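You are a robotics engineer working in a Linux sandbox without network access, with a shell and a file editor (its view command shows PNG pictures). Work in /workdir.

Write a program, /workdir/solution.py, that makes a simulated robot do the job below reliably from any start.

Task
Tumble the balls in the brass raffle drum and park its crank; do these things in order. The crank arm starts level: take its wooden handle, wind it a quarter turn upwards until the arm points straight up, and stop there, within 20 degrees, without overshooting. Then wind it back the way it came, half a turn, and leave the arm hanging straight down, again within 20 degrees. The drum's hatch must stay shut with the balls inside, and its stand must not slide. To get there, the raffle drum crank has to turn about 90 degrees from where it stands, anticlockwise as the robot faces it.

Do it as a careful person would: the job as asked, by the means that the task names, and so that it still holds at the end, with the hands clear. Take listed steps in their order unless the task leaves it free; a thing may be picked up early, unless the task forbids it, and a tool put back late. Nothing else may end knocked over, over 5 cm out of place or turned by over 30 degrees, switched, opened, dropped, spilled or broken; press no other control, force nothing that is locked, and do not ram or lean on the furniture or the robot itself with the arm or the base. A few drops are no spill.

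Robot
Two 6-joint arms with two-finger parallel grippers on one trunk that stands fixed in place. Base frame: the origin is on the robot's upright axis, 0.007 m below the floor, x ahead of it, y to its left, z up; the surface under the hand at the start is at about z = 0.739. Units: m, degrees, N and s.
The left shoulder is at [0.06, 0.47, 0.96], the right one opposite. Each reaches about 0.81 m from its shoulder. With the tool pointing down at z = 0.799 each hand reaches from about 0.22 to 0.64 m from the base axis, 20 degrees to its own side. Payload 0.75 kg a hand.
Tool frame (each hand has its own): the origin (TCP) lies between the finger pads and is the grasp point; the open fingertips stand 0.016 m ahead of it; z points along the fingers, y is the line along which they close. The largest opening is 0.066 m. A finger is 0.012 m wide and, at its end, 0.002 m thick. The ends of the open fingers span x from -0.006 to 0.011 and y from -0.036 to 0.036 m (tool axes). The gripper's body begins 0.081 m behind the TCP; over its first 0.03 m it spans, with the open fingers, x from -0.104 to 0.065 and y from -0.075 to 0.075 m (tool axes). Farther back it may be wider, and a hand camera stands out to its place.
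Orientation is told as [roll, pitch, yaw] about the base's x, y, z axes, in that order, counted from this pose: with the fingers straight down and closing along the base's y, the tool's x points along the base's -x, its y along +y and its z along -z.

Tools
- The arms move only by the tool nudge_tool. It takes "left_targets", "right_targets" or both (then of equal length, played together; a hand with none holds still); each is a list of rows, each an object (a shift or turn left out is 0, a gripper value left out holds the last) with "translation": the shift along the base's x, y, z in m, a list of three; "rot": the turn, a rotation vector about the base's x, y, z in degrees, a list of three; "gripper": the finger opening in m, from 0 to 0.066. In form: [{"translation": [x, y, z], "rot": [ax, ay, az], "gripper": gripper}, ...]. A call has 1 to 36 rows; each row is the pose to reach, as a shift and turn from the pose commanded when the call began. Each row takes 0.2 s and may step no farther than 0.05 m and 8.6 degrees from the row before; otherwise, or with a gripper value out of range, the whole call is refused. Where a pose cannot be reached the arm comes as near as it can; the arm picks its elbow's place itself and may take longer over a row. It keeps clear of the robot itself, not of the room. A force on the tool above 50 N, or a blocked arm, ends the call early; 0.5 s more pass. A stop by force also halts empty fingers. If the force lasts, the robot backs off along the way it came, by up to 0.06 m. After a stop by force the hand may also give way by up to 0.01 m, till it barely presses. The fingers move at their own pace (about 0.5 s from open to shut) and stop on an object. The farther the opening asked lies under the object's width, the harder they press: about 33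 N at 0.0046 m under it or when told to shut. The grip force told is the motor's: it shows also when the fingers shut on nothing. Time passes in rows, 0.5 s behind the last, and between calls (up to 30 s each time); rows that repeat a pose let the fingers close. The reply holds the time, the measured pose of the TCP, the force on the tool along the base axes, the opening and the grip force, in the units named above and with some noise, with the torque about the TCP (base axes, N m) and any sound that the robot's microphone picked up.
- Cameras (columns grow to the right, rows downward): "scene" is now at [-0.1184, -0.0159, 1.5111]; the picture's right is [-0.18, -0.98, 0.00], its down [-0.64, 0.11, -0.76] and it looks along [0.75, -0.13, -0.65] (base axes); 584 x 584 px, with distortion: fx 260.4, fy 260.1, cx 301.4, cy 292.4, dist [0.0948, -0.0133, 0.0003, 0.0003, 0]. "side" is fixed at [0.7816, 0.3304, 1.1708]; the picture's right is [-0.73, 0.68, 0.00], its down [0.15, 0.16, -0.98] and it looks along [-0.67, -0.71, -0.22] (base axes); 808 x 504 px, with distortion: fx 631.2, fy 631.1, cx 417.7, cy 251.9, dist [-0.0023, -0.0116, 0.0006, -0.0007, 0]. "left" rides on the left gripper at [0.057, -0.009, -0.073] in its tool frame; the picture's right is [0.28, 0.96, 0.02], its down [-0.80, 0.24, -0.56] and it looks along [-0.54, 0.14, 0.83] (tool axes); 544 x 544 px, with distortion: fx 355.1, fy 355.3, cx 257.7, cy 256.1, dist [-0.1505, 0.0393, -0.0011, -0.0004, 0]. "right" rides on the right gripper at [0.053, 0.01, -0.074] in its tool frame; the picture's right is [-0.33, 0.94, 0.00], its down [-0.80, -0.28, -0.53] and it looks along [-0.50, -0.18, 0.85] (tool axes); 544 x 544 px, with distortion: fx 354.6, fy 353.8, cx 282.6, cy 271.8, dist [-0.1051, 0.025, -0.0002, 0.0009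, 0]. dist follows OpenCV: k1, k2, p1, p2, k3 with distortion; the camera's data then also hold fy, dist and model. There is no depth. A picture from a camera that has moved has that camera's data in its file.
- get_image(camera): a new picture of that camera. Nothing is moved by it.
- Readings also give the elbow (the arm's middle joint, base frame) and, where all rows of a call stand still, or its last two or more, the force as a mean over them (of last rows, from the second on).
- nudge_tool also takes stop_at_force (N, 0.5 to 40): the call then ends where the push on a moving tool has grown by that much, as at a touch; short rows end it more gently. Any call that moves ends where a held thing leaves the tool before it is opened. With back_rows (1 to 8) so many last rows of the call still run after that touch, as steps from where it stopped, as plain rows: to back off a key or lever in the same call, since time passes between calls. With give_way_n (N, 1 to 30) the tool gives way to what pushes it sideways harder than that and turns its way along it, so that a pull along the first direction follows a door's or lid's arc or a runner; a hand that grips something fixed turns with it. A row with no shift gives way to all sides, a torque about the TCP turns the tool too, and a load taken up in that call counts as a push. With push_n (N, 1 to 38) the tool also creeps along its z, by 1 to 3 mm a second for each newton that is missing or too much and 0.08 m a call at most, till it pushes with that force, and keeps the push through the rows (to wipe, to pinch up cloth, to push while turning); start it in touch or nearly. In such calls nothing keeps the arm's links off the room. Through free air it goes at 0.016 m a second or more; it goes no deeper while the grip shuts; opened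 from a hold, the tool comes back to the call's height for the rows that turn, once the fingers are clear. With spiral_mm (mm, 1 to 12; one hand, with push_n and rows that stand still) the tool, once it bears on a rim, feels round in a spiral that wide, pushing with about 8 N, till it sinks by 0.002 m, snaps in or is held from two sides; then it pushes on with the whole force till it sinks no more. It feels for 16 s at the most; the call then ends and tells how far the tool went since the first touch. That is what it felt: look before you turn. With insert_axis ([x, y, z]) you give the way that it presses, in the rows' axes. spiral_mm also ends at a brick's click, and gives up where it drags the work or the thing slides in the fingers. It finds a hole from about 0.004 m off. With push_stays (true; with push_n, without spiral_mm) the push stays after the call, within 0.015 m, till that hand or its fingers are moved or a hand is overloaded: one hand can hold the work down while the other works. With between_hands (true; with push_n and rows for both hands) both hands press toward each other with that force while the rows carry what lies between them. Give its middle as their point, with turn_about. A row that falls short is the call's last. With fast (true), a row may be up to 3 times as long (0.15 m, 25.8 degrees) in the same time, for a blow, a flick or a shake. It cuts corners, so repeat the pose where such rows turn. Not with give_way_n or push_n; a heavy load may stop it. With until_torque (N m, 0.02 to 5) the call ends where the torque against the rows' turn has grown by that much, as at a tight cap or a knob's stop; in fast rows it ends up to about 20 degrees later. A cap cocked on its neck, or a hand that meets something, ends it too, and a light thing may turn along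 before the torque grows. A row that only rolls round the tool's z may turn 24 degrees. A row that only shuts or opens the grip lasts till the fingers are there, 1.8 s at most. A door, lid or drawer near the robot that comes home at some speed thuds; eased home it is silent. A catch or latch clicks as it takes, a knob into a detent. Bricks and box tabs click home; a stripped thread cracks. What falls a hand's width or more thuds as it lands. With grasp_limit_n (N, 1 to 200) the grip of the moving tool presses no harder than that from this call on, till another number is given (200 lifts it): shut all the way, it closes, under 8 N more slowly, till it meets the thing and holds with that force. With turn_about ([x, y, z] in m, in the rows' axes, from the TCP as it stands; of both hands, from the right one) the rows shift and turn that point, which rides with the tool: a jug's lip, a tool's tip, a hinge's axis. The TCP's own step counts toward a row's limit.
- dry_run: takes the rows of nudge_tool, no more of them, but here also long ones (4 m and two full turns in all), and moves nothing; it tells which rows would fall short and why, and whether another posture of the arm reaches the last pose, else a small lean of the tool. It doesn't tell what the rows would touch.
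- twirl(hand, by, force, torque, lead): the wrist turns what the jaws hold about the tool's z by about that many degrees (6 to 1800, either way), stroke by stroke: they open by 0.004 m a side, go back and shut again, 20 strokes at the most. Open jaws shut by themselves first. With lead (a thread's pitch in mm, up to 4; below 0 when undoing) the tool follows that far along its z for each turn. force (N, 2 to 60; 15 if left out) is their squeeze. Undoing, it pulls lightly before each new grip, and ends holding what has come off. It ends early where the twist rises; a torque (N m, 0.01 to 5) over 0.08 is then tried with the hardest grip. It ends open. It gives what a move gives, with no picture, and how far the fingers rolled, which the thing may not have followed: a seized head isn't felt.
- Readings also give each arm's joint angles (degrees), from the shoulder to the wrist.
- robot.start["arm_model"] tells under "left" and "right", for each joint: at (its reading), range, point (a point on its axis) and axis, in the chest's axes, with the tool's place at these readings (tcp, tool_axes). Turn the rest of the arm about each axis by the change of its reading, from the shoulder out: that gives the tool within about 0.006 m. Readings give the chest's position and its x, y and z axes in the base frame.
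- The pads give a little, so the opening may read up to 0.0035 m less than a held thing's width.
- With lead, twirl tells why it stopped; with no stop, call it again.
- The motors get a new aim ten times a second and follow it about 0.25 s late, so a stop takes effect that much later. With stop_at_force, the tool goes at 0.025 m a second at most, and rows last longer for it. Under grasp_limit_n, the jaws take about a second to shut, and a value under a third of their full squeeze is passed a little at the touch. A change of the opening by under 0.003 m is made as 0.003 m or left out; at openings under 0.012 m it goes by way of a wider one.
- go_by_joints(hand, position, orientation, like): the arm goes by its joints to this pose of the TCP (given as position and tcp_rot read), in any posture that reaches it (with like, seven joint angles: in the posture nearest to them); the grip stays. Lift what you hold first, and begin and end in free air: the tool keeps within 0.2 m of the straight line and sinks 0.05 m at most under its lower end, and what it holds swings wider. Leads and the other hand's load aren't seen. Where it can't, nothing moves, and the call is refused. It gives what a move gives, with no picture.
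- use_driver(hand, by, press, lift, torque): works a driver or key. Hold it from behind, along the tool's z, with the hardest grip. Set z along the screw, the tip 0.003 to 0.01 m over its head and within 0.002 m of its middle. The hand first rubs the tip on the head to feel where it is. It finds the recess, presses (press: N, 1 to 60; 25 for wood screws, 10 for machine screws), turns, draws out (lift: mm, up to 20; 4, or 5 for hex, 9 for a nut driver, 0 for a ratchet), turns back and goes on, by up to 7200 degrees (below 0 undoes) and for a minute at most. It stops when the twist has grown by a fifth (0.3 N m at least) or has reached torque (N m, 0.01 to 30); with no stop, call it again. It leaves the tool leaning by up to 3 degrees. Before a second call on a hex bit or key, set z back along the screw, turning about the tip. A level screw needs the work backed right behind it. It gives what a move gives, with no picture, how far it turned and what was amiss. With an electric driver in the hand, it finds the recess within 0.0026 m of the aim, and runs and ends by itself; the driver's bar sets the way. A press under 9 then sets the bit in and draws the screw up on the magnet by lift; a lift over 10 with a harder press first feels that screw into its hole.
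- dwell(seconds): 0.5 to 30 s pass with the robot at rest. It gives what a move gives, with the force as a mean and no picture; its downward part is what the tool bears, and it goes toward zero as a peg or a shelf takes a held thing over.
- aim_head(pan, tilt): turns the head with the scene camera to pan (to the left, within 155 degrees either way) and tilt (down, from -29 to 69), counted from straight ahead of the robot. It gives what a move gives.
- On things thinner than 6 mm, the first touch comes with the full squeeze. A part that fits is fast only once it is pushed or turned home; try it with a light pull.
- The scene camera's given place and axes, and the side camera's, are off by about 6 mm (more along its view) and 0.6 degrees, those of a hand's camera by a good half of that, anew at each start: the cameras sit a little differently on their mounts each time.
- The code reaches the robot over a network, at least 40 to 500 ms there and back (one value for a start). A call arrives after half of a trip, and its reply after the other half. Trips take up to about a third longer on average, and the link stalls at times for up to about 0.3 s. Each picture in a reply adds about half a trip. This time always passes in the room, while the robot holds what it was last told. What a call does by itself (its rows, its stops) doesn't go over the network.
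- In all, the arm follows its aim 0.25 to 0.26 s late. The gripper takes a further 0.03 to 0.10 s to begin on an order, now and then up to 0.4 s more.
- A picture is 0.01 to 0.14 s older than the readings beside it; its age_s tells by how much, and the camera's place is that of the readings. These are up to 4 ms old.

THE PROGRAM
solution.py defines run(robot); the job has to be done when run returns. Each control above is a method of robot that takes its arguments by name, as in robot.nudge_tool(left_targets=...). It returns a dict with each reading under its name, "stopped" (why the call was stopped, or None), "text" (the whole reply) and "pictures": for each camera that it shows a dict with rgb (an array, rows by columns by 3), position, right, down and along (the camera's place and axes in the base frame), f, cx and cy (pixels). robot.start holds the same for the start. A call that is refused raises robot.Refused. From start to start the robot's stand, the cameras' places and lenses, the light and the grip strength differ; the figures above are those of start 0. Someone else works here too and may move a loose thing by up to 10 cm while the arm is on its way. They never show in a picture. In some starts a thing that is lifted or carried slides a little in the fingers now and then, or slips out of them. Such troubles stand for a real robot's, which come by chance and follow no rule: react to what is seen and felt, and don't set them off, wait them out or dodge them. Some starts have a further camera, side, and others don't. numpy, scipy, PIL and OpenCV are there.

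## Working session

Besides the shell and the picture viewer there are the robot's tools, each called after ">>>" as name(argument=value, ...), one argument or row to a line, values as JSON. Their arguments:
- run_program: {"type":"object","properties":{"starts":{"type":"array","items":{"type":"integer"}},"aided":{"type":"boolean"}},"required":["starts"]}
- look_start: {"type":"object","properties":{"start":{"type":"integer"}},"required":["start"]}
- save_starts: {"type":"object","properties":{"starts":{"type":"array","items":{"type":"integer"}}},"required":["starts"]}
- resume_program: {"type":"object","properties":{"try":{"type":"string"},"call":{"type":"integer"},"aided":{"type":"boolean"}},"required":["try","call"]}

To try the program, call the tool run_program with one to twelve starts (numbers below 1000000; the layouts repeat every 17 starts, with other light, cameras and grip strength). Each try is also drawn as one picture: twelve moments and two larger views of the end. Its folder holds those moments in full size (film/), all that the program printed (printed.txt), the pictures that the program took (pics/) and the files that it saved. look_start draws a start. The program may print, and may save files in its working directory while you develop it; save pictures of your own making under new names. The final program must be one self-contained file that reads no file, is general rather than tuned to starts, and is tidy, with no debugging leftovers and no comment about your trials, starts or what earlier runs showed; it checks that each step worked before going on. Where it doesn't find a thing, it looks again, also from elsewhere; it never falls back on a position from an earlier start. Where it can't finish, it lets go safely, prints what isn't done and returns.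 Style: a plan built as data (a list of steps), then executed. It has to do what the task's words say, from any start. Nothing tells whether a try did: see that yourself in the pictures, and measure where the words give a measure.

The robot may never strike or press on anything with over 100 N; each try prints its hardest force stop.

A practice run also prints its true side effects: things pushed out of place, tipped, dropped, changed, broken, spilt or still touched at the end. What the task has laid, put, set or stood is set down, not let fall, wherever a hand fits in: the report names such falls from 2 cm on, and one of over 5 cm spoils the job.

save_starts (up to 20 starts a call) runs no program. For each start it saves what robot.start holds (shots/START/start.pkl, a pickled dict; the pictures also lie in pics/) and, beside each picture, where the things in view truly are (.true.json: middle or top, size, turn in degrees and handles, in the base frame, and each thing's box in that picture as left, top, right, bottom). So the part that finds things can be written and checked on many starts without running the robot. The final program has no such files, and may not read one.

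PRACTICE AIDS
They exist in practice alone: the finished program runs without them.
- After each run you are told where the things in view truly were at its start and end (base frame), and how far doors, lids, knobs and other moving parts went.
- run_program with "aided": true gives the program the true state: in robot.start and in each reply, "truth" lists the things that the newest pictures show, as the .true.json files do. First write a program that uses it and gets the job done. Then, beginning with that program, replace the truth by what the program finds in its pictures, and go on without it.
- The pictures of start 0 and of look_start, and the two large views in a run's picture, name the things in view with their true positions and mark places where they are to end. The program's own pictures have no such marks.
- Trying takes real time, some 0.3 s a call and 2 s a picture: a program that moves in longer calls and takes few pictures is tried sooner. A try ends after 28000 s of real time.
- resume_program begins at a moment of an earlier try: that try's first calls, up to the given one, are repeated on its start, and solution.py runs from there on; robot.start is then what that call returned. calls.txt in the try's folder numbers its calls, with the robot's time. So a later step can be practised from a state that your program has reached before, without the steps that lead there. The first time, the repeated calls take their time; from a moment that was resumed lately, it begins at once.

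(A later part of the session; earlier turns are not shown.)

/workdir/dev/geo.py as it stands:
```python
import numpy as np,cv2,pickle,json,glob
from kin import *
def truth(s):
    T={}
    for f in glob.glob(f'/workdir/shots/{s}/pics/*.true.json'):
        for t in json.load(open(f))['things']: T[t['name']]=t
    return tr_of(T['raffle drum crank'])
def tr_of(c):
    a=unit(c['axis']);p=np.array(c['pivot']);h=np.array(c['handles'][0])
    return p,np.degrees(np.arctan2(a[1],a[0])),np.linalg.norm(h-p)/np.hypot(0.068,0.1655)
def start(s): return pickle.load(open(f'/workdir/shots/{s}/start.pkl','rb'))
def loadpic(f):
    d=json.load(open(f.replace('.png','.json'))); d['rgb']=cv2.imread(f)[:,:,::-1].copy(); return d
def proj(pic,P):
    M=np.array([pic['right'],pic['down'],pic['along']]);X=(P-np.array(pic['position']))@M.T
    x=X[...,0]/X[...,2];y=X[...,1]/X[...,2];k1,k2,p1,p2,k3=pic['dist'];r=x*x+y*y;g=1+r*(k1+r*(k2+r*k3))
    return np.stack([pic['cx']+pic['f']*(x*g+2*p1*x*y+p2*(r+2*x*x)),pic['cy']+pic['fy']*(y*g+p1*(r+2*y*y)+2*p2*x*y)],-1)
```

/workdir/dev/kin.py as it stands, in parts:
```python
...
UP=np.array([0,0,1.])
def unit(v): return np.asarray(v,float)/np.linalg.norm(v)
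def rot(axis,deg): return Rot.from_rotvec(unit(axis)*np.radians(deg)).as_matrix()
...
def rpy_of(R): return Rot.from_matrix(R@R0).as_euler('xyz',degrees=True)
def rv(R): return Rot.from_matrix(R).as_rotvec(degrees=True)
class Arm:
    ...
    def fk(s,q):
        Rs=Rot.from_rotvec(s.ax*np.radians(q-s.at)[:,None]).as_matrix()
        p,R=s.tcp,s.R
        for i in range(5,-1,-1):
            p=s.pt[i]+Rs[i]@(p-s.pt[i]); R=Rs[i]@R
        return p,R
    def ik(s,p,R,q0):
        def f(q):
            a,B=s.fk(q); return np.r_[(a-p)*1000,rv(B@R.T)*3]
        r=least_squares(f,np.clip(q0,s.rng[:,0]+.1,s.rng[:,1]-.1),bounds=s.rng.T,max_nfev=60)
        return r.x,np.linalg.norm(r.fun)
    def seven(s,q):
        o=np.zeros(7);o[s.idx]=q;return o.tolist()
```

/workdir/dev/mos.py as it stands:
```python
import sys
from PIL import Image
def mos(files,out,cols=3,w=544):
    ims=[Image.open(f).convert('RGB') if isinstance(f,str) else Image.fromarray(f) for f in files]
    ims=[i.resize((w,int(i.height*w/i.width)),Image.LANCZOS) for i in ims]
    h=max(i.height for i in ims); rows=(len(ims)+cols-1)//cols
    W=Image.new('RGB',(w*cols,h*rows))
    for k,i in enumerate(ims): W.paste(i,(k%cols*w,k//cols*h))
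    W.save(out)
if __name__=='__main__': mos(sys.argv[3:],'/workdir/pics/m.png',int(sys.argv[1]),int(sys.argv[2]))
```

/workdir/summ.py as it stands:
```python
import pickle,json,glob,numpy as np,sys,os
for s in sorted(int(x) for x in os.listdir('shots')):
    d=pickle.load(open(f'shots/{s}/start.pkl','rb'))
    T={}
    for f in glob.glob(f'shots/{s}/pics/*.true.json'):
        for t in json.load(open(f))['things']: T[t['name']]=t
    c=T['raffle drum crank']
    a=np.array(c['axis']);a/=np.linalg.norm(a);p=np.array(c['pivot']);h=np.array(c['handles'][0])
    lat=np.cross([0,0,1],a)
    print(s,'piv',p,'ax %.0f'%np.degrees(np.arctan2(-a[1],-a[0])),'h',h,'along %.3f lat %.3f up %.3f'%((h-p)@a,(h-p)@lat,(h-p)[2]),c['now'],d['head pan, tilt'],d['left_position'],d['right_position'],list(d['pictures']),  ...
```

```bash
cd /workdir; sed -n 6,16p runs/003_start4/printed.txt | cut -c1-260; ls runs/003_start4/pics/*.png | xargs -n1 basename | tr '\n' ' '; python3 dev/mos.py 5 340 $(ls runs/003_start4/pics/*.png | tail -n +5)
```

```text
joints 2.3 None [0.3862, 0.0463, 1.1135] [-0.3, -42.4, -55.2] F [10.6, -15.5, 6.1] T [0.3, 0.12, 0.02] 0.066 0.1 [51.3, 8.0, 0.0, 79.7, 3.8, 50.2, -5.4] [] [(89.8, [[0.42, -0.001, 0.991]], [0.58, -0.105, 0.991])]
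shift 4.2 None [0.3828, 0.0539, 1.0557] [-0.1, -45.1, -54.6] F [10.6, -13.6, 2.6] T [0.3, 0.17, 0.01] 0.066 0.0 [51.3, 6.0, 0.0, 94.6, 4.4, 34.5, -6.0] [] [(89.8, [[0.42, -0.001, 0.991]], [0.58, -0.105, 0.991])]
shift 5.1 None [0.3825, 0.0536, 1.0551] [0.2, -45.1, -55.2] F [0.0, -0.2, -4.2] T [0.2, 0.12, 0.0] 0.066 0.1 [51.3, 6.0, 0.0, 94.8, 4.5, 34.3, -6.5] [] [(89.8, [[0.42, -0.001, 0.991]], [0.58, -0.105, 0.991])]
taken dict_keys(['stopped', 'text', 'taken', 'truth', 'pictures'])
shift 7.9 None [0.415, 0.0083, 1.0051] [0.3, -46.0, -55.6] F [-9.5, 12.3, -1.6] T [0.25, 0.2, -0.03] 0.066 0.1 [51.6, 18.3, 0.0, 87.6, 5.5, 28.3, -7.8] [] [(89.8, [[0.42, -0.001, 0.991]], [0.58, -0.105, 0.991])]
shift 9.0 None [0.4179, 0.0018, 0.9973] [-0.1, -45.3, -55.2] F [-10.3, 14.4, -2.7] T [-0.28, -0.12, 0.02] 0.066 0.0 [51.7, 20.2, 0.0, 85.9, 5.5, 28.9, -7.3] [] [(89.8, [[0.42, -0.001, 0.991]], [0.58, -0.105, 0.991])]
close 14.3 None [0.4265, 0.0073, 0.9976] [0.9, -45.3, -55.2] F [-0.9, 9.8, 0.4] T [0.07, 0.14, -0.16] 0.0235 10.1 [50.9, 20.3, 0.0, 85.6, 4.5, 28.9, -7.0] [] [(89.3, [[0.419, -0.002, 0.99]], [0.579, -0.106, 0.991])]
roll 16.4 None [0.427, 0.0063, 1.0013] [-15.3, -45.2, -44.1] F [-6.2, 14.1, 1.1] T [0.13, -0.42, -0.04] 0.0232 10.3 [47.2, 20.7, 0.0, 85.2, 26.0, 31.0, -20.5] [] [(88.5, [[0.418, -0.002, 0.989]], [0.579, -0.106, 0.991])]
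roll 18.0 None [0.4286, 0.0061, 1.0007] [-31.2, -41.8, -32.4] F [-4.3, 10.7, 1.4] T [0.05, -0.43, 0.04] 0.0235 10.9 [43.9, 22.1, 0.0, 84.8, 43.3, 35.1, -28.3] [] [(86.8, [[0.418, -0.002, 0.987]], [0.579, -0.106, 0.991])]
roll 20.0 None [0.4265, 0.0052, 0.9832] [-0.4, -43.8, -54.3] F [11.8, -5.8, 1.9] T [0.25, 0.35, -0.09] 0.0232 9.8 [50.8, 21.9, 0.0, 85.3, 5.7, 29.2, -7.5] [] [(78.3, [[0.418, -0.004, 0.977]], [0.578, -0.107, 0.991])]
arc30 22.2 None [0.4244, 0.0034, 1.002] [-0.9, -42.0, -54.7] F [-3.7, 3.4, -9.9] T [-0.17, -0.17, 0.12] 0.0235 10.6 [50.8, 21.7, 0.0, 81.1, 5.9, 35.5, -7.8] [] [(91.5, [[0.417, -0.005, 0.993]], [0.578, -0.107, 0.991])]
000_left.png 000_right.png 000_scene.png 000_side.png 005_left.png 008_left.png 009_side.png 012_left.png 014_left.png 016_left.png 019_left.png 021_left.png 023_left.png 026_left.png 028_left.png 030_left.png 033_left.png 035_left.png 037_left.png 040_left.png 041_side.png 
```

View /workdir/pics/m.png

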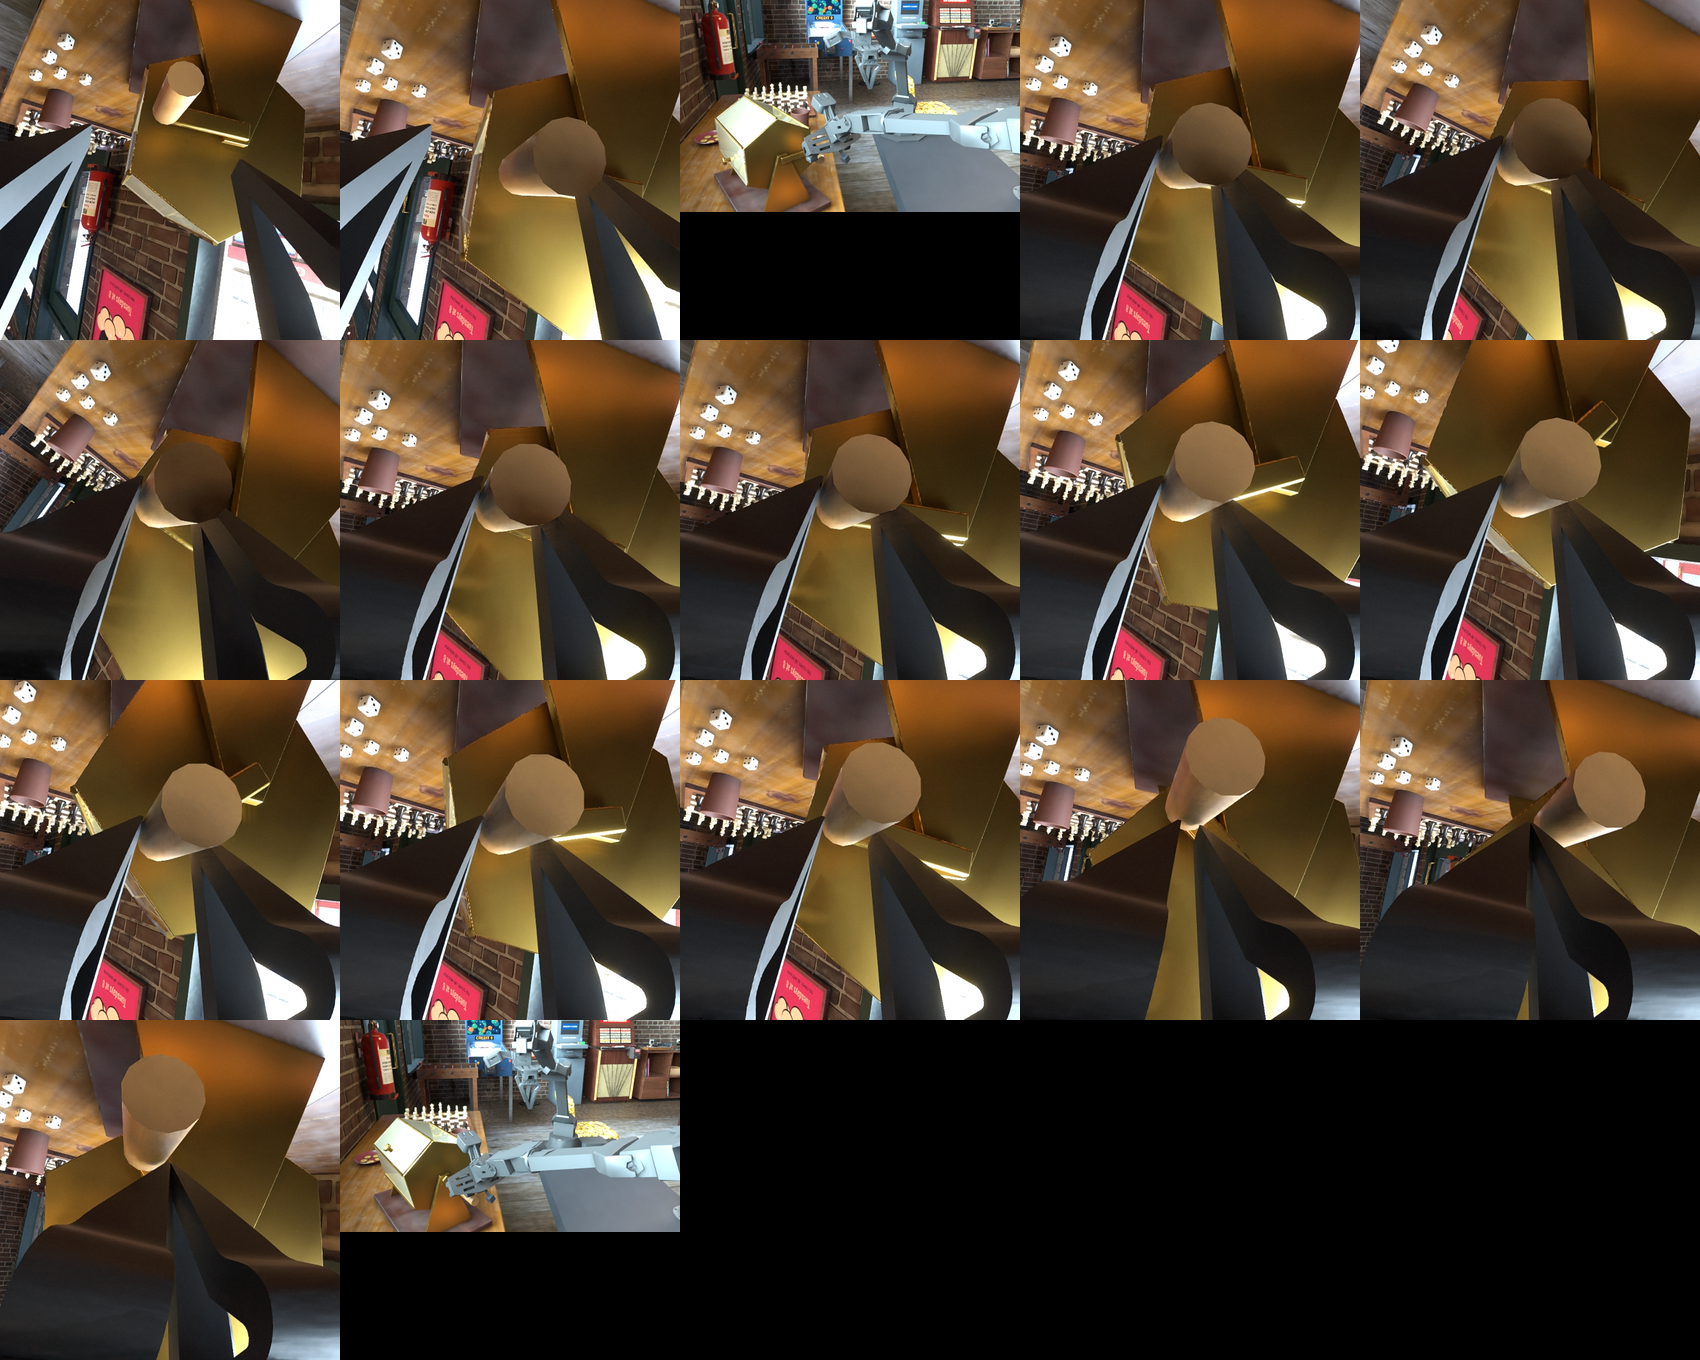

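```bash
cd /workdir/dev; cat > facet.py <<'E'
from geo import *
from scipy.ndimage import map_coordinates,gaussian_filter
C={'012':(1212,143),'014':(1551,138),'016':(193,482),'019':(531,484),'021':(871,474),'023':(1214,462),'026':(1560,460),'028':(202,805),'030':(545,795),'033':(881,783)}
for k,c in C.items():
    c=np.array([c[0]%340,c[1]%340])*1.6
    im=gaussian_filter(loadpic(f'../runs/003_start4/pics/{k}_left.png')['rgb'].astype(float),(0.8,0.8,0))
    th=np.radians(np.arange(0,360,1.));rr=np.arange(52,76,0.1)
    V=np.stack([map_coordinates(im[...,j],[c[1]+np.outer(np.sin(th),rr),c[0]+np.outer(np.cos(th),rr)],order=3) for j in range(3)],-1)
    g=np.linalg.norm(np.diff(V,axis=1),axis=2);r=rr[g.argmax(1)]
    out=[]
    for N in (12,14,16):
        A=np.stack([np.ones_like(th)]+[f(n*th) for n in (1,2,3,N) for f in (np.cos,np.sin)],1)
        x=least_squares(lambda x:A@x-r,np.r_[63,np.zeros(8)],loss='cauchy',f_scale=0.5).x
        out.append((N,round(np.hypot(*x[-2:]),2),round(np.degrees(np.arctan2(x[-1],x[-2]))/N,1)))
    print(k,np.array(out).tolist())
E
python3 facet.py
```

```text
012 [[12.0, 0.24, -12.1], [14.0, 0.59, 10.1], [16.0, 0.14, -3.2]]
014 [[12.0, 0.26, 1.9], [14.0, 0.5, -3.4], [16.0, 0.07, 11.1]]
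016 [[12.0, 0.31, -11.3], [14.0, 0.52, 9.6], [16.0, 0.02, 0.4]]
019 [[12.0, 0.27, 1.6], [14.0, 0.62, -4.2], [16.0, 0.21, 4.3]]
021 [[12.0, 0.27, -14.2], [14.0, 0.51, 8.3], [16.0, 0.13, 11.1]]
023 [[12.0, 0.28, -13.4], [14.0, 0.51, 10.6], [16.0, 0.16, -2.1]]
026 [[12.0, 0.23, -12.3], [14.0, 0.54, 8.5], [16.0, 0.09, 9.3]]
028 [[12.0, 0.26, -3.2], [14.0, 0.6, -6.2], [16.0, 0.21, 2.3]]
030 [[12.0, 0.34, -3.1], [14.0, 0.56, -7.0], [16.0, 0.2, 1.3]]
033 [[12.0, 0.24, -3.6], [14.0, 0.59, -8.7], [16.0, 0.14, -1.7]]
```

```bash
cd /workdir; cat > dev/exp2.py <<'E'
def run(robot):
    import pickle
    st=robot.start
    c=[t for t in st['truth'] if 'crank' in t['name']][0]
    a=unit(c['axis']);h=np.array(c['handles'][0]);piv=np.array(c['pivot']);lat=np.cross(UP,a)
    arm=Arm(st,'left'); log=[]
    b=np.radians(40)
    z=-a*np.cos(b)-lat*np.sin(b); y=UP; R=rot(a,40)@np.c_[np.cross(y,z),y,z]
    p=h+a*0.07+lat*0.03
    sols=[arm.ik(p,R,np.array(q0,float)) for q0 in ([45,0,90,0,40,0],[45,0,90,80,40,0],[45,0,90,-80,40,0])]
    q=min(sols,key=lambda s:s[1]+abs(s[0][3])*0.01)[0]
    r=robot.go_by_joints(hand='left',position=p.tolist(),orientation=rpy_of(R).tolist(),like=arm.seven(q))
    cmd=p.copy()
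    def rec(tag,r): log.append((tag,cmd.copy(),R,{k:v for k,v in r.items() if k.startswith('left') or k in('t','stopped')}))
    rec('j',r)
    for k in range(2): rec('dwell',robot.dwell(seconds=1))
    def P(t): return p+0.07*((np.cos(np.radians(t))-1)*lat+np.sin(np.radians(t))*UP)
    seq=list(range(0,91,10))+list(range(80,-91,-10))
    for t in seq[1:]:
        d=P(t)-cmd;cmd+=d
        rec(t,robot.nudge_tool(left_targets=[{'translation':(d*f).tolist()} for f in (.33,.67,1)]))
        if t in (50,90,-30):
            for k in range(2): rec('dwell',robot.dwell(seconds=1))
            rec('still',robot.nudge_tool(left_targets=[{'translation':[0,0,0]}]*3))
    for k in range(8):
        d=UP*0.002;cmd+=d
        rec('up',robot.nudge_tool(left_targets=[{'translation':d.tolist()}]))
    pickle.dump((st['arm_model'],st['chest position'],log),open('log.pkl','wb'))
E
cat dev/kin.py dev/exp2.py > solution.py
```

```text
(no output)
```

>>> run_program(
  starts=[4,11],
  aided=true,
)

```text
start 4: the program ran to its end; ended at 68 s after 50 calls; force stops 0; side effects: none; picture: runs/004_start4/film.png
truly, at the start (base frame, m): raffle drum crank middle [0.565, -0.106, 0.991], turned to 89.8 degrees (shut 0.0, open 360.0); raffle ball middle [0.537, -0.042, 0.91], turned 125.0 degrees; raffle ball middle [0.566, -0.084, 0.91], turned 125.0 degrees; raffle ball middle [0.593, -0.065, 0.929], turned 125.0 degrees; raffle ball middle [0.595, -0.126, 0.91], turned 125.0 degrees; die middle [0.418, -0.287, 0.82], turned -114.0 degrees; raffle ball middle [0.622, -0.108, 0.929], turned 125.0 degrees; raffle drum hatch middle [0.659, -0.051, 0.99], turned to 0.0 degrees (shut 0.0, open 115.0); raffle ball middle [0.624, -0.169, 0.91], turned 125.0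 degrees; raffle ball middle [0.651, -0.15, 0.929], turned 125.0 degrees
truly, at the end (base frame, m): raffle drum crank middle [0.565, -0.106, 0.991], turned to 89.8 degrees (shut 0.0, open 360.0); raffle ball middle [0.537, -0.042, 0.91], turned 125.0 degrees; raffle ball middle [0.566, -0.084, 0.91], turned 125.0 degrees; raffle ball middle [0.593, -0.065, 0.929], turned 125.0 degrees; raffle drum middle [0.58, -0.105, 0.906], turned 125.0 degrees; raffle ball middle [0.595, -0.126, 0.91], turned 125.0 degrees; raffle ball middle [0.622, -0.108, 0.929], turned 125.0 degrees; raffle drum hatch middle [0.659, -0.051, 0.99], turned to 0.0 degrees (shut 0.0, open 115.0); raffle ball middle [0.624, -0.169, 0.91], turned 125.0 degrees; raffle ball middle [0.651, -0.15, 0.929], turned 125.0 degrees; die middle [0.418, -0.287, 0.82], turned -114.0 degrees; die middle [0.418, -0.367, 0.82], turned 167.0 degrees
truly, parts that move: raffle drum crank turns from 0 (shut) to 360 (open) degrees: 89.8 at the start, 89.8 to 89.8 on the way, 89.8 at the end; raffle drum hatch turns from 0 (shut) to 115 (open) degrees: 0 at the start, 0 to 0 on the way, 0 at the end

start 11: the program ran to its end; ended at 62 s after 50 calls; force stops 0; side effects: none; picture: runs/004_start11/film.png
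truly, at the start (base frame, m): raffle drum crank middle [0.656, -0.029, 0.983], turned to 89.8 degrees (shut 0.0, open 360.0); dice cup middle [0.505, -0.508, 0.849], turned 37.0 degrees; die middle [0.543, -0.416, 0.812], turned 45.0 degrees; die middle [0.491, -0.309, 0.812], turned -172.0 degrees; die middle [0.482, -0.259, 0.812], turned -161.0 degrees; black rook middle [0.562, -0.638, 0.846], turned 176.0 degrees
truly, at the end (base frame, m): raffle drum crank middle [0.656, -0.029, 0.983], turned to 89.8 degrees (shut 0.0, open 360.0); raffle ball middle [0.679, 0.038, 0.903], turned 82.0 degrees; raffle ball middle [0.713, 0.033, 0.924], turned 82.0 degrees; raffle ball middle [0.671, -0.013, 0.903], turned 82.0 degrees; raffle ball middle [0.706, -0.018, 0.924], turned 82.0 degrees; raffle drum middle [0.667, -0.038, 0.898], turned 82.0 degrees; raffle ball middle [0.664, -0.063, 0.903], turned 82.0 degrees; raffle ball middle [0.698, -0.068, 0.924], turned 82.0 degrees; raffle drum hatch middle [0.762, -0.052, 0.982], turned to 0.0 degrees (shut 0.0, open 115.0); raffle ball middle [0.656, -0.114, 0.903], turned 82.0 degrees; raffle ball middle [0.691, -0.119, 0.924], turned 82.0 degrees; dice cup middle [0.505, -0.508, 0.849], turned 37.0 degrees; die middle [0.543, -0.416, 0.812], turned 45.0 degrees; die middle [0.491, -0.309, 0.812], turned -172.0 degrees; die middle [0.482, -0.259, 0.812], turned -161.0 degrees; black rook middle [0.562, -0.638, 0.846], turned 176.0 degrees
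truly, parts that move: raffle drum crank turns from 0 (shut) to 360 (open) degrees: 89.8 at the start, 89.8 to 89.8 on the way, 89.8 at the end; raffle drum hatch turns from 0 (shut) to 115 (open) degrees: 0 at the start, 0 to 0 on the way, 0 at the end
```

```bash
cd /workdir/dev; ls ../runs/004_start4; cat > an2.py <<'E'
from geo import *
import sys
np.set_printoptions(suppress=True,linewidth=200)
am,cp,log=pickle.load(open(sys.argv[1],'rb'))
arm=Arm({'arm_model':am,'chest position':cp},'left')
for tag,p,R,r in log[:int(sys.argv[2])]:
    q=np.array(r['left_joint angles'])[arm.idx];qc,e=arm.ik(p,R,q)
    print(tag,qc.round(0).astype(int),'cmd-q',(qc-q).round(1),'err',((np.array(r['left_position'])-p)*1000).round(0).astype(int))
print('fk',((arm.fk(q)[0]-r['left_position'])*1000).round(1))
E
python3 an2.py ../runs/004_start4/log.pkl 100
```

```text
calls.txt
film
film.png
log.pkl
pics
printed.txt
solution.py
j [ 71  14 109 -88  43  55] cmd-q [ 0.1 -2.3  0.3 -0.6 -0.5  0.1] err [  2   0 -19]
dwell [ 71  14 109 -88  43  55] cmd-q [ 0.1 -2.2  0.2 -0.6 -0.4  0.1] err [  1   0 -19]
dwell [ 71  14 109 -88  43  55] cmd-q [ 0.1 -2.2  0.2 -0.6 -0.4  0.1] err [  1   0 -19]
10 [ 70  13 108 -86  43  52] cmd-q [-0.1 -2.1 -0.7 -0.1 -0.1 -0.2] err [ -1   1 -23]
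20 [ 70  12 107 -84  42  49] cmd-q [-0.2 -2.2 -0.8 -0.1 -0.1 -0.2] err [ -2   1 -25]
30 [ 69  10 106 -83  42  46] cmd-q [-0.3 -2.2 -0.6 -0.3 -0.3  0.1] err [ -2   0 -24]
40 [ 68   9 106 -81  41  44] cmd-q [-0.3 -2.3 -0.6 -0.3 -0.3  0. ] err [ -2  -1 -24]
50 [ 67   8 105 -80  40  41] cmd-q [-0.2 -2.1 -0.8 -0.2 -0.2  0.1] err [ -1   1 -25]
dwell [ 67   8 105 -80  40  41] cmd-q [-0.2 -2.1 -0.8 -0.2 -0.2  0.1] err [ -1   1 -25]
dwell [ 67   8 105 -80  40  41] cmd-q [-0.2 -2.1 -0.8 -0.2 -0.2  0.1] err [ -1   1 -25]
still [ 67   8 105 -80  40  41] cmd-q [-0.2 -2.1 -0.8 -0.2 -0.2  0.1] err [ -1   1 -25]
60 [ 65   8 105 -79  39  39] cmd-q [-0.2 -2.2 -0.5 -0.4 -0.3  0.2] err [ -1  -1 -24]
70 [ 64   7 105 -78  38  37] cmd-q [-0.3 -2.  -0.7 -0.5 -0.3  0.3] err [ -1  -1 -23]
80 [ 62   6 105 -77  36  36] cmd-q [-0.2 -2.1 -0.6 -0.3 -0.3  0.1] err [  0  -1 -24]
90 [ 60   6 105 -77  35  35] cmd-q [-0.3 -2.  -0.3 -0.4 -0.3 -0. ] err [  0  -2 -21]
dwell [ 60   6 105 -77  35  35] cmd-q [-0.2 -2.  -0.3 -0.4 -0.3 -0. ] err [  0  -2 -21]
dwell [ 60   6 105 -77  35  35] cmd-q [-0.2 -2.  -0.4 -0.4 -0.3 -0. ] err [  0  -2 -21]
still [ 60   6 105 -77  35  35] cmd-q [-0.2 -2.  -0.4 -0.4 -0.3 -0. ] err [  0  -2 -21]
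80 [ 62   6 105 -77  36  36] cmd-q [ 0.2 -1.6 -0.6 -0.3  0.1  0.4] err [  1   0 -19]
70 [ 64   7 105 -78  38  37] cmd-q [ 0.  -1.1 -0.6 -0.6  0.1  0.5] err [  0   1 -15]
60 [ 65   8 105 -79  39  39] cmd-q [ 0.1 -0.3 -0.4 -0.7  0.   0.4] err [ 0  1 -8]
50 [ 67   8 105 -80  40  41] cmd-q [ 0.2 -0.2 -0.2 -0.5  0.2  0.5] err [ 1  1 -4]
dwell [ 67   8 105 -80  40  41] cmd-q [ 0.1 -0.2 -0.2 -0.5  0.1  0.4] err [ 0  1 -4]
dwell [ 67   8 105 -80  40  41] cmd-q [ 0.1 -0.2 -0.2 -0.5  0.1  0.4] err [ 0  1 -4]
still [ 67   8 105 -80  40  41] cmd-q [ 0.1 -0.2 -0.2 -0.5  0.1  0.4] err [ 0  1 -4]
40 [ 68   9 106 -81  41  44] cmd-q [ 0.1 -0.  -0.1 -0.7  0.   0.6] err [ 0  1 -2]
30 [ 69  10 106 -83  42  46] cmd-q [ 0.1 -0.2  0.1 -0.7  0.1  0.4] err [ 1  0 -3]
20 [ 70  12 107 -84  42  49] cmd-q [ 0.3 -0.1  0.1 -0.7  0.3  0.6] err [ 1  1 -2]
10 [ 70  13 108 -86  43  52] cmd-q [ 0.  -0.2  0.  -0.6  0.1  0.4] err [ 0  0 -3]
0 [ 71  14 109 -88  43  55] cmd-q [ 0.2 -0.3  0.3 -0.7  0.1  0.6] err [ 1  0 -3]
-10 [ 70  15 110 -91  43  59] cmd-q [ 0.  -0.3  0.2 -0.6 -0.1  0.4] err [ 0  0 -3]
-20 [ 70  17 110 -93  42  62] cmd-q [-0.2 -0.2  0.1 -0.6 -0.1  0.4] err [-1 -1 -2]
-30 [ 69  18 111 -96  42  65] cmd-q [-0.2 -0.3  0.1 -0.5 -0.   0.3] err [-1  0 -3]
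dwell [ 69  18 111 -96  42  65] cmd-q [-0.2 -0.3  0.1 -0.5 -0.   0.3] err [-1  0 -3]
dwell [ 69  18 111 -96  42  65] cmd-q [-0.2 -0.3  0.1 -0.5 -0.   0.3] err [-1  0 -3]
still [ 69  18 111 -96  42  65] cmd-q [-0.2 -0.3  0.1 -0.5 -0.   0.3] err [-1  0 -3]
-40 [ 68  19 112 -99  41  68] cmd-q [-0.2 -0.2  0.1 -0.5 -0.2  0.3] err [-1 -1 -2]
-50 [  67   20  113 -102   41   70] cmd-q [-0.3 -0.4  0.2 -0.5 -0.2  0.4] err [-2 -1 -3]
-60 [  65   20  114 -105   40   73] cmd-q [-0.3 -0.3  0.1 -0.5 -0.1  0.2] err [-2 -1 -3]
-70 [  64   21  114 -108   39   75] cmd-q [-0.3 -0.1  0.1 -0.7 -0.1  0.6] err [-1 -1 -1]
-80 [  62   21  115 -110   38   77] cmd-q [-0.2 -0.3  0.2 -0.7 -0.1  0.7] err [-1 -1 -2]
-90 [  60   21  115 -113   37   78] cmd-q [-0.2 -0.4  0.3 -0.6 -0.1  0.6] err [-1 -1 -3]
up [  60   21  115 -112   37   77] cmd-q [-0.1 -0.7  0.2 -0.3  0.   0.2] err [-1 -1 -5]
up [  60   20  115 -112   37   77] cmd-q [-0.1 -0.9  0.1 -0.3 -0.   0. ] err [-1  0 -8]
up [  60   20  115 -111   37   76] cmd-q [-0.1 -1.2  0.1 -0.3 -0.  -0. ] err [ -1   0 -11]
up [  60   20  115 -111   37   76] cmd-q [-0.1 -1.5  0.  -0.3 -0.1  0.1] err [ -1   1 -14]
up [  60   19  115 -110   36   75] cmd-q [-0.1 -1.7 -0.1 -0.  -0.1 -0.3] err [ -1   1 -16]
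up [  60   19  115 -110   36   75] cmd-q [-0.1 -2.  -0.1 -0.3 -0.1 -0. ] err [ -2   1 -19]
up [  60   19  115 -110   36   74] cmd-q [-0.1 -2.3 -0.2 -0.3 -0.1  0.1] err [ -2   2 -22]
up [  60   19  115 -109   36   74] cmd-q [-0.1 -2.1 -0.3 -0.2 -0.1  0. ] err [ -2   2 -21]
fk [0.1 0.1 0.5]
```

```bash
cd /workdir/dev; python3 an2.py ../runs/004_start11/log.pkl 100 | grep -v -e dwell -e still
```

```text
j [  10   30   84   78   50 -160] cmd-q [-0.2 -0.2  0.1  0.6 -0.  -0.3] err [-1 -1 -3]
10 [  10   30   83   76   51 -157] cmd-q [-0.1 -1.  -1.2  0.2  0.5  0.4] err [ -3   0 -18]
20 [  10   29   81   74   51 -154] cmd-q [-0.1 -1.3 -0.8  0.4  0.3  0.1] err [ -2   0 -19]
30 [  10   30   78   73   52 -152] cmd-q [-0.1 -1.1 -1.2  0.2  0.5  0.3] err [ -2   0 -19]
40 [  10   30   75   71   53 -148] cmd-q [-0.2 -0.3 -0.9  0.3  0.3  0.2] err [ -2   0 -10]
50 [  10   32   71   69   54 -145] cmd-q [-0.2 -0.  -1.2  0.4  0.5  0.1] err [-2  0 -9]
60 [  10   34   66   67   55 -142] cmd-q [-0.2 -0.2 -1.2  0.4  0.4  0.2] err [ -2   0 -11]
70 [  10   36   61   65   56 -139] cmd-q [-0.1 -0.2 -1.1  0.3  0.5  0.2] err [ -1  -1 -11]
80 [  10   39   55   64   57 -136] cmd-q [-0.2 -0.2 -1.3  0.2  0.4  0.3] err [ -2   0 -11]
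90 [  10   42   49   62   59 -133] cmd-q [-0.2 -0.  -1.5  0.2  0.5  0.4] err [ -2  -1 -11]
80 [  10   39   55   64   57 -136] cmd-q [-0.2 -2.8 -0.2  0.6 -0.1 -0.1] err [  2  -1 -33]
70 [  10   36   61   65   56 -139] cmd-q [-0.1 -3.   0.2  0.7 -0.  -0.3] err [  3  -1 -32]
60 [  10   34   66   67   55 -142] cmd-q [-0.1 -2.8 -0.1  0.7  0.  -0.1] err [  2   0 -31]
50 [  10   32   71   69   54 -145] cmd-q [-0.1 -2.7  0.1  0.7  0.1 -0.2] err [  3   0 -30]
40 [  10   30   75   71   53 -148] cmd-q [-0.1 -2.8  0.3  0.8 -0.1 -0.5] err [  3   0 -29]
30 [  10   30   78   73   52 -152] cmd-q [-0.  -2.6 -0.1  0.6  0.  -0.2] err [  2   0 -28]
20 [  10   29   81   74   51 -154] cmd-q [-0.  -2.7  0.1  0.7  0.  -0.3] err [  1   0 -28]
10 [  10   30   83   76   51 -157] cmd-q [-0.  -2.4 -0.1  0.6  0.  -0.2] err [  0   1 -25]
0 [  10   30   84   78   50 -160] cmd-q [-0.  -1.5 -0.   0.6  0.1 -0.1] err [  0   1 -17]
-10 [  10   32   85   79   50 -162] cmd-q [-0.  -0.3  0.   0.5  0.2 -0.2] err [ 0  1 -4]
-20 [  10   33   84   80   50 -163] cmd-q [-0.  -0.2 -0.4  0.5  0.2 -0.1] err [-2  1 -6]
-30 [  10   35   83   81   50 -165] cmd-q [-0.  -0.1 -1.   0.6  0.1 -0.3] err [-5  1 -9]
-40 [  10   37   81   81   50 -165] cmd-q [-0.1 -0.2 -1.   0.5  0.1 -0.1] err [ -5   0 -10]
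-50 [  10   40   79   81   50 -165] cmd-q [-0.1 -0.3 -1.   0.4  0.1  0.1] err [-5  0 -9]
-60 [  10   42   76   80   50 -164] cmd-q [-0.1 -0.1 -1.2  0.1  0.3  0.2] err [-5  0 -9]
-70 [  10   45   72   79   50 -162] cmd-q [-0.1 -0.1 -1.3  0.2  0.5  0.3] err [ -4   1 -10]
-80 [  10   47   67   78   51 -160] cmd-q [-0.2 -0.3 -1.   0.2  0.5  0.3] err [ -3   0 -10]
-90 [  10   50   62   76   51 -157] cmd-q [-0.2 -0.3 -1.   0.3  0.6  0.2] err [ -3   0 -10]
up [  10   50   62   76   51 -157] cmd-q [-0.2 -0.5 -1.   0.3  0.5  0.2] err [ -3   0 -12]
up [  10   50   62   75   51 -156] cmd-q [-0.1 -0.6 -1.   0.2  0.4  0.3] err [ -3   0 -14]
up [  10   49   62   75   51 -156] cmd-q [-0.1 -0.8 -0.9  0.3  0.4  0.2] err [ -3   1 -15]
up [  10   49   62   75   51 -156] cmd-q [-0.1 -1.  -0.7  0.4  0.3 -0. ] err [ -3   1 -16]
up [  10   49   62   75   51 -155] cmd-q [-0.1 -1.2 -0.7  0.3  0.4  0.1] err [ -3   1 -19]
up [  10   49   62   75   51 -155] cmd-q [-0.1 -1.3 -0.8  0.2  0.5  0.2] err [ -3   0 -21]
up [  10   49   62   74   52 -155] cmd-q [-0.1 -1.5 -0.9  0.3  0.4  0.2] err [ -3   1 -23]
up [  10   49   62   74   52 -154] cmd-q [-0.1 -1.7 -0.9  0.4  0.4  0. ] err [ -4   1 -25]
fk [-0.2 -0.1 -0.4]
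```

```bash
cd /workdir/dev; python3 - <<'E'
s=open('kin.py').read()
i=s.index('    def fk(');j=s.index('    def seven')
s=s[:i]+'''    def chain(s,q):
        Rs=Rot.from_rotvec(s.ax*np.radians(q-s.at)[:,None]).as_matrix()
        M,t=np.eye(3),np.zeros(3);P=[];A=[]
        for i in range(6):
            P.append(M@s.pt[i]+t);A.append(M@s.ax[i])
            t=t+M@(s.pt[i]-Rs[i]@s.pt[i]);M=M@Rs[i]
        return M@s.tcp+t,M@s.R,np.array(P),np.array(A)
    def fk(s,q): return s.chain(q)[:2]
    def ik(s,p,R,q0):
        q=np.array(q0,float)
        for it in range(40):
            a,B,P,A=s.chain(q)
            e=np.r_[p-a,0.2*np.radians(rv(R@B.T))]
            if np.linalg.norm(e)<1e-5: break
            J=np.vstack([np.cross(A,a-P).T,0.2*A.T])
            d=np.degrees(np.linalg.solve(J.T@J+1e-5*np.eye(6),J.T@e))
            q+=d*min(1,25/np.abs(d).max())
        return q,np.linalg.norm(e)*1000
'''+s[j:]
open('kin.py','w').write(s)
E
cat > reach.py <<'E'
from geo import *
d=start(2)['pictures']['scene']
for px in [(300,380),(60,383),(500,378)]:
    n=cv2.undistortPoints(np.array([[px]],float),np.array([[d['f'],0,d['cx']],[0,d['fy'],d['cy']],[0,0,1]]),d['dist'])[0,0]
    r=n[0]*d['right']+n[1]*d['down']+d['along'];print([ (d['position']+r*(z-d['position'][2])/r[2]).round(3) for z in (0.833,0.81)])
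def att(a,phi,beta):
    lat=np.cross(UP,a);b=np.radians(beta);z=-a*np.cos(b)-lat*np.sin(b)
    return rot(a,phi)@np.c_[np.cross(UP,z),UP,z]
sh=np.array([.06,.47,.96])
for s in [0,2,7,10,5,6,11,12,13]:
    p,yaw,sc=truth(s);a=rot(UP,yaw)[:,0];lat=np.cross(UP,a);arm=Arm(start(s),'left')
    print('start',s)
    for beta in (30,45,60):
        o=[]
        for phi in (10,30,50,90,130):
            R=att(a,phi,beta);Q=[];W=[];q=arm.at.copy()
            for t in (0,45,90,45,0,-45,-90):
                h=p+sc*(0.166*a+0.068*rot(a,t)@lat);w=h-0.2*R[:,2];W.append(w)
            D=max(np.linalg.norm(w-sh) for w in W)
            if D>0.6: o.append('%-34s'%('D%.2f'%D));continue
            p0,Rs=arm.fk(q)
            for f in np.linspace(0,1,10): q,e=arm.ik(p0+f*(W[0]+.2*R[:,2]-p0),Rot.from_rotvec(f*rv(R@Rs.T),degrees=True).as_matrix()@Rs,q)
            for w in W: q,e=arm.ik(w+.2*R[:,2],R,q);Q.append(q)
            Q=np.array(Q);m=lambda j:Q[np.abs(Q[:,j]).argmax(),j]
            o.append('%-34s'%('D%.2f %d %d %d w%.2f,%.2f'%(D,m(3),np.abs(Q[:,4]).min(),m(5),W[-1][0],W[-1][2])))
        print(' b',beta,*o)
E
python3 reach.py
```

```text
[array([ 0.183, -0.007,  0.833]), array([ 0.193, -0.007,  0.81 ])]
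[array([0.202, 0.564, 0.833]), array([0.214, 0.583, 0.81 ])]
[array([ 0.18 , -0.495,  0.833]), array([ 0.191, -0.512,  0.81 ])]
start 0
 b 30 D0.55 -114 52 55 w0.24,0.85        D0.54 -108 44 67 w0.25,0.89        D0.53 -105 34 80 w0.26,0.91        D0.51 -133 11 139 w0.31,0.94       D0.50 142 12 -105 w0.36,0.91      
 b 45 D0.59 -94 66 35 w0.23,0.86         D0.58 -82 56 42 w0.24,0.91         D0.57 -69 44 46 w0.26,0.94         D0.55 -24 18 32 w0.33,0.98         D0.53 81 24 -49 w0.40,0.94        
 b 60 D0.64                              D0.63                              D0.62                              D0.60 -8 44 17 w0.36,1.01          D0.58 52 44 -21 w0.44,0.97        
start 2
 b 30 D0.44 -179 43 98 w0.32,0.82        D0.43 -187 29 122 w0.33,0.86       D0.44 -218 18 167 w0.35,0.88       D0.48 110 29 -133 w0.42,0.91       D0.52 91 53 -84 w0.48,0.88        
 b 45 D0.45 -152 43 83 w0.29,0.83        D0.44 -153 23 95 w0.30,0.88        D0.45 -165 4 118 w0.33,0.91        D0.51 64 25 -87 w0.42,0.95         D0.56 67 60 -62 w0.51,0.91        
 b 60 D0.47 -126 50 66 w0.26,0.84        D0.47 -114 33 64 w0.28,0.89        D0.49 -80 18 40 w0.32,0.94         D0.55 25 36 -51 w0.43,0.98         D0.61                             
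start 7
 b 30 D0.57 -103 62 48 w0.26,0.86        D0.56 -97 55 61 w0.27,0.89         D0.55 -94 44 76 w0.28,0.91         D0.52 -110 20 123 w0.32,0.94       D0.49 -218 6 260 w0.36,0.91       
 b 45 D0.62                              D0.61                              D0.59 -66 54 49 w0.29,0.95         D0.55 -41 22 54 w0.34,0.98         D0.51 100 13 -62 w0.40,0.95       
 b 60 D0.67                              D0.66                              D0.64                              D0.59 -15 44 30 w0.38,1.01         D0.55 57 33 -22 w0.44,0.97        
start 10
 b 30 D0.54 -116 46 52 w0.35,0.92        D0.54 -107 39 61 w0.36,0.95        D0.54 -99 30 70 w0.37,0.97         D0.53 -93 4 95 w0.41,1.00          D0.52 114 13 -79 w0.45,0.97       
 b 45 D0.59 -95 62 33 w0.35,0.92         D0.58 -80 53 36 w0.36,0.97         D0.58 -63 43 36 w0.38,1.01         D0.57 -13 25 18 w0.44,1.04         D0.56 66 31 -34 w0.50,1.01        
 b 60 D0.64                              D0.64                              D0.63                              D0.62                              D0.61                             
start 5
 b 30 D0.39 -213 32 125 w0.43,0.93       D0.41 -242 23 170 w0.44,0.96       D0.43 130 22 -189 w0.45,0.99       D0.49 83 42 -113 w0.51,1.01        D0.53 77 67 -75 w0.56,0.99        
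 b 45 D0.38 -172 26 93 w0.41,0.94        D0.41 -181 2 113 w0.43,0.98        D0.45 144 3 -197 w0.45,1.02        D0.52 52 41 -85 w0.52,1.06         D0.58 60 75 -60 w0.60,1.02        
 b 60 D0.40 -142 34 74 w0.42,0.94        D0.43 -128 21 67 w0.43,1.00        D0.47 -53 10 -41 w0.46,1.05        D0.56 27 50 -61 w0.55,1.09         D0.62                             
start 6
 b 30 D0.44 111 62 -227 w0.48,0.94       D0.46 99 60 -199 w0.49,0.97        D0.49 83 60 -168 w0.51,1.00        D0.56 62 76 -115 w0.58,1.02        D0.61                             
 b 45 D0.40 -67 45 -58 w0.44,0.94        D0.43 110 40 -204 w0.46,0.99       D0.48 79 43 -161 w0.49,1.03        D0.57 47 71 -104 w0.58,1.06        D0.65                             
 b 60 D0.38 -222 28 130 w0.41,0.95       D0.42 132 19 -219 w0.43,1.01       D0.48 64 25 -142 w0.47,1.05        D0.59 31 71 -91 w0.58,1.09         D0.68                             
start 11
 b 30 D0.59 -95 53 -24 w0.62,0.93        D0.61                              D0.64                              D0.71                              D0.76                             
 b 45 D0.56 -267 35 178 w0.58,0.94       D0.59 92 35 -176 w0.59,0.98        D0.63                              D0.72                              D0.80                             
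 b 60 D0.54 -251 16 163 w0.54,0.94       D0.57 95 15 -177 w0.56,1.00        D0.62                              D0.74                              D0.83                             
start 12
 b 30 D0.54 -230 20 146 w0.48,0.90       D0.55 -279 16 211 w0.50,0.94       D0.57 99 20 -154 w0.52,0.96        D0.63                              D0.67                             
 b 45 D0.54 -169 12 88 w0.45,0.91        D0.56 -181 4 113 w0.46,0.96        D0.59 32 11 -87 w0.50,1.00         D0.66                              D0.72                             
 b 60 D0.55 -128 25 52 w0.42,0.92        D0.57 -85 18 -30 w0.44,0.97        D0.61                              D0.70                              D0.77                             
start 13
 b 30 D0.65                              D0.66                              D0.69                              D0.74                              D0.79                             
 b 45 D0.60 85 80 -198 w0.58,0.93        D0.62                              D0.66                              D0.74                              D0.81                             
 b 60 D0.55 95 64 -209 w0.54,0.94        D0.58 72 62 -181 w0.56,0.99        D0.63                              D0.73                              D0.82                             
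```

>>> save_starts(
  starts=[17,18,19,20,21,22,23,24,25,26,27,28,29,30,31,32,33,34,51,68],
)

```text
shots/17: start.pkl, pics/000_scene.true.json, pics/000_right.true.json, pics/000_left.true.json, pics/000_side.true.json
shots/18: start.pkl, pics/000_scene.true.json, pics/000_right.true.json, pics/000_left.true.json, pics/000_side.true.json
shots/19: start.pkl, pics/000_scene.true.json, pics/000_right.true.json, pics/000_left.true.json, pics/000_side.true.json
shots/20: start.pkl, pics/000_scene.true.json, pics/000_right.true.json, pics/000_left.true.json, pics/000_side.true.json
shots/21: start.pkl, pics/000_scene.true.json, pics/000_right.true.json, pics/000_left.true.json, pics/000_side.true.json
shots/22: start.pkl, pics/000_scene.true.json, pics/000_right.true.json, pics/000_left.true.json, pics/000_side.true.json
shots/23: start.pkl, pics/000_scene.true.json, pics/000_right.true.json, pics/000_left.true.json, pics/000_side.true.json
shots/24: start.pkl, pics/000_scene.true.json, pics/000_right.true.json, pics/000_left.true.json, pics/000_side.true.json
shots/25: start.pkl, pics/000_scene.true.json, pics/000_right.true.json, pics/000_left.true.json, pics/000_side.true.json
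shots/26: start.pkl, pics/000_scene.true.json, pics/000_right.true.json, pics/000_left.true.json, pics/000_side.true.json
shots/27: start.pkl, pics/000_scene.true.json, pics/000_right.true.json, pics/000_left.true.json, pics/000_side.true.json
shots/28: start.pkl, pics/000_scene.true.json, pics/000_right.true.json, pics/000_left.true.json, pics/000_side.true.json
shots/29: start.pkl, pics/000_scene.true.json, pics/000_right.true.json, pics/000_left.true.json, pics/000_side.true.json
shots/30: start.pkl, pics/000_scene.true.json, pics/000_right.true.json, pics/000_left.true.json, pics/000_side.true.json
shots/31: start.pkl, pics/000_scene.true.json, pics/000_right.true.json, pics/000_left.true.json, pics/000_side.true.json
shots/32: start.pkl, pics/000_scene.true.json, pics/000_right.true.json, pics/000_left.true.json, pics/000_side.true.json
shots/33: start.pkl, pics/000_scene.true.json, pics/000_right.true.json, pics/000_left.true.json, pics/000_side.true.json
shots/34: start.pkl, pics/000_scene.true.json, pics/000_right.true.json, pics/000_left.true.json, pics/000_side.true.json
shots/51: start.pkl, pics/000_scene.true.json, pics/000_right.true.json, pics/000_left.true.json, pics/000_side.true.json
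shots/68: start.pkl, pics/000_scene.true.json, pics/000_right.true.json, pics/000_left.true.json, pics/000_side.true.json
```

```bash
cd /workdir; python3 summ.py | tail -20 | cut -c1-125
```

```text
17 piv [ 0.526 -0.21   0.902] ax -50 h [ 0.373 -0.13   0.902] along 0.160 lat 0.066 up 0.000 89.8 [-12.7, 40.4] [0.2846, 0.05
18 piv [ 0.647 -0.104  0.952] ax -55 h [ 0.494 -0.004  0.951] along 0.169 lat 0.069 up -0.001 89.8 [-1.2, 32.0] [0.2654, 0.11
19 piv [ 0.473 -0.159  0.869] ax -80 h [ 0.385 -0.018  0.869] along 0.154 lat 0.063 up 0.000 89.8 [-7.2, 53.5] [0.2681, 0.111
20 piv [ 0.571 -0.171  0.869] ax -47 h [ 0.419 -0.101  0.868] along 0.155 lat 0.064 up -0.001 89.8 [-12.2, 40.0] [0.2809, 0.0
21 piv [ 0.58  -0.105  0.991] ax -55 h [ 0.42  -0.001  0.991] along 0.177 lat 0.072 up 0.000 89.8 [-8.0, 46.6] [0.2542, 0.141
22 piv [0.719 0.22  0.986] ax -52 h [0.554 0.314 0.985] along 0.175 lat 0.073 up -0.001 89.7 [31.3, 33.8] [0.2322, 0.3484, 1.
23 piv [0.611 0.18  0.992] ax -84 h [0.522 0.346 0.992] along 0.174 lat 0.072 up 0.000 89.8 [17.6, 43.4] [0.3213, 0.4276, 1.1
24 piv [ 0.591 -0.134  0.904] ax -35 h [ 0.422 -0.095  0.904] along 0.160 lat 0.066 up 0.000 89.8 [-10.7, 44.4] [0.274, 0.096
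25 piv [ 0.627 -0.075  0.868] ax -87 h [0.554 0.076 0.868] along 0.155 lat 0.064 up 0.000 89.8 [-8.8, 29.5] [0.3095, 0.1731, 
26 piv [0.685 0.288 1.   ] ax -54 h [0.521 0.387 1.   ] along 0.177 lat 0.073 up 0.000 89.8 [11.0, 44.5] [0.3079, 0.4175, 1.1
27 piv [ 0.676 -0.103  0.968] ax -40 h [ 0.501 -0.047  0.968] along 0.170 lat 0.070 up 0.000 89.8 [-5.7, 35.1] [0.2713, 0.104
28 piv [ 0.667 -0.038  0.983] ax -99 h [0.622 0.147 0.982] along 0.176 lat 0.072 up -0.001 89.8 [9.3, 40.3] [0.302, 0.1862, 1
29 piv [ 0.626 -0.181  0.958] ax -83 h [ 0.535 -0.019  0.958] along 0.172 lat 0.069 up 0.000 89.8 [-3.1, 43.2] [0.2665, 0.115
30 piv [0.667 0.41  0.978] ax -99 h [0.624 0.593 0.978] along 0.174 lat 0.072 up 0.000 89.8 [17.1, 31.9] [0.2988, 0.4295, 1.1
31 piv [0.55  0.342 0.874] ax -54 h [0.405 0.429 0.874] along 0.156 lat 0.065 up 0.000 89.8 [21.6, 49.0] [0.3153, 0.4221, 1.1
32 piv [ 0.682 -0.062  0.909] ax -68 h [0.56  0.06  0.909] along 0.159 lat 0.066 up 0.000 89.8 [3.1, 39.2] [0.3048, 0.1819, 1
33 piv [ 0.67  -0.034  0.885] ax -87 h [0.596 0.121 0.884] along 0.159 lat 0.066 up -0.001 89.8 [-4.5, 36.7] [0.3066, 0.1774,
34 piv [ 0.526 -0.21   0.902] ax -50 h [ 0.373 -0.13   0.902] along 0.160 lat 0.066 up 0.000 89.8 [-16.9, 53.4] [0.2868, 0.04
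51 piv [ 0.526 -0.21   0.902] ax -50 h [ 0.373 -0.13   0.902] along 0.160 lat 0.066 up 0.000 89.8 [-14.5, 41.0] [0.2858, 0.05
68 piv [ 0.526 -0.21   0.902] ax -50 h [ 0.373 -0.13   0.902] along 0.160 lat 0.066 up 0.000 89.8 [-24.5, 53.2] [0.2892, 0.02
```

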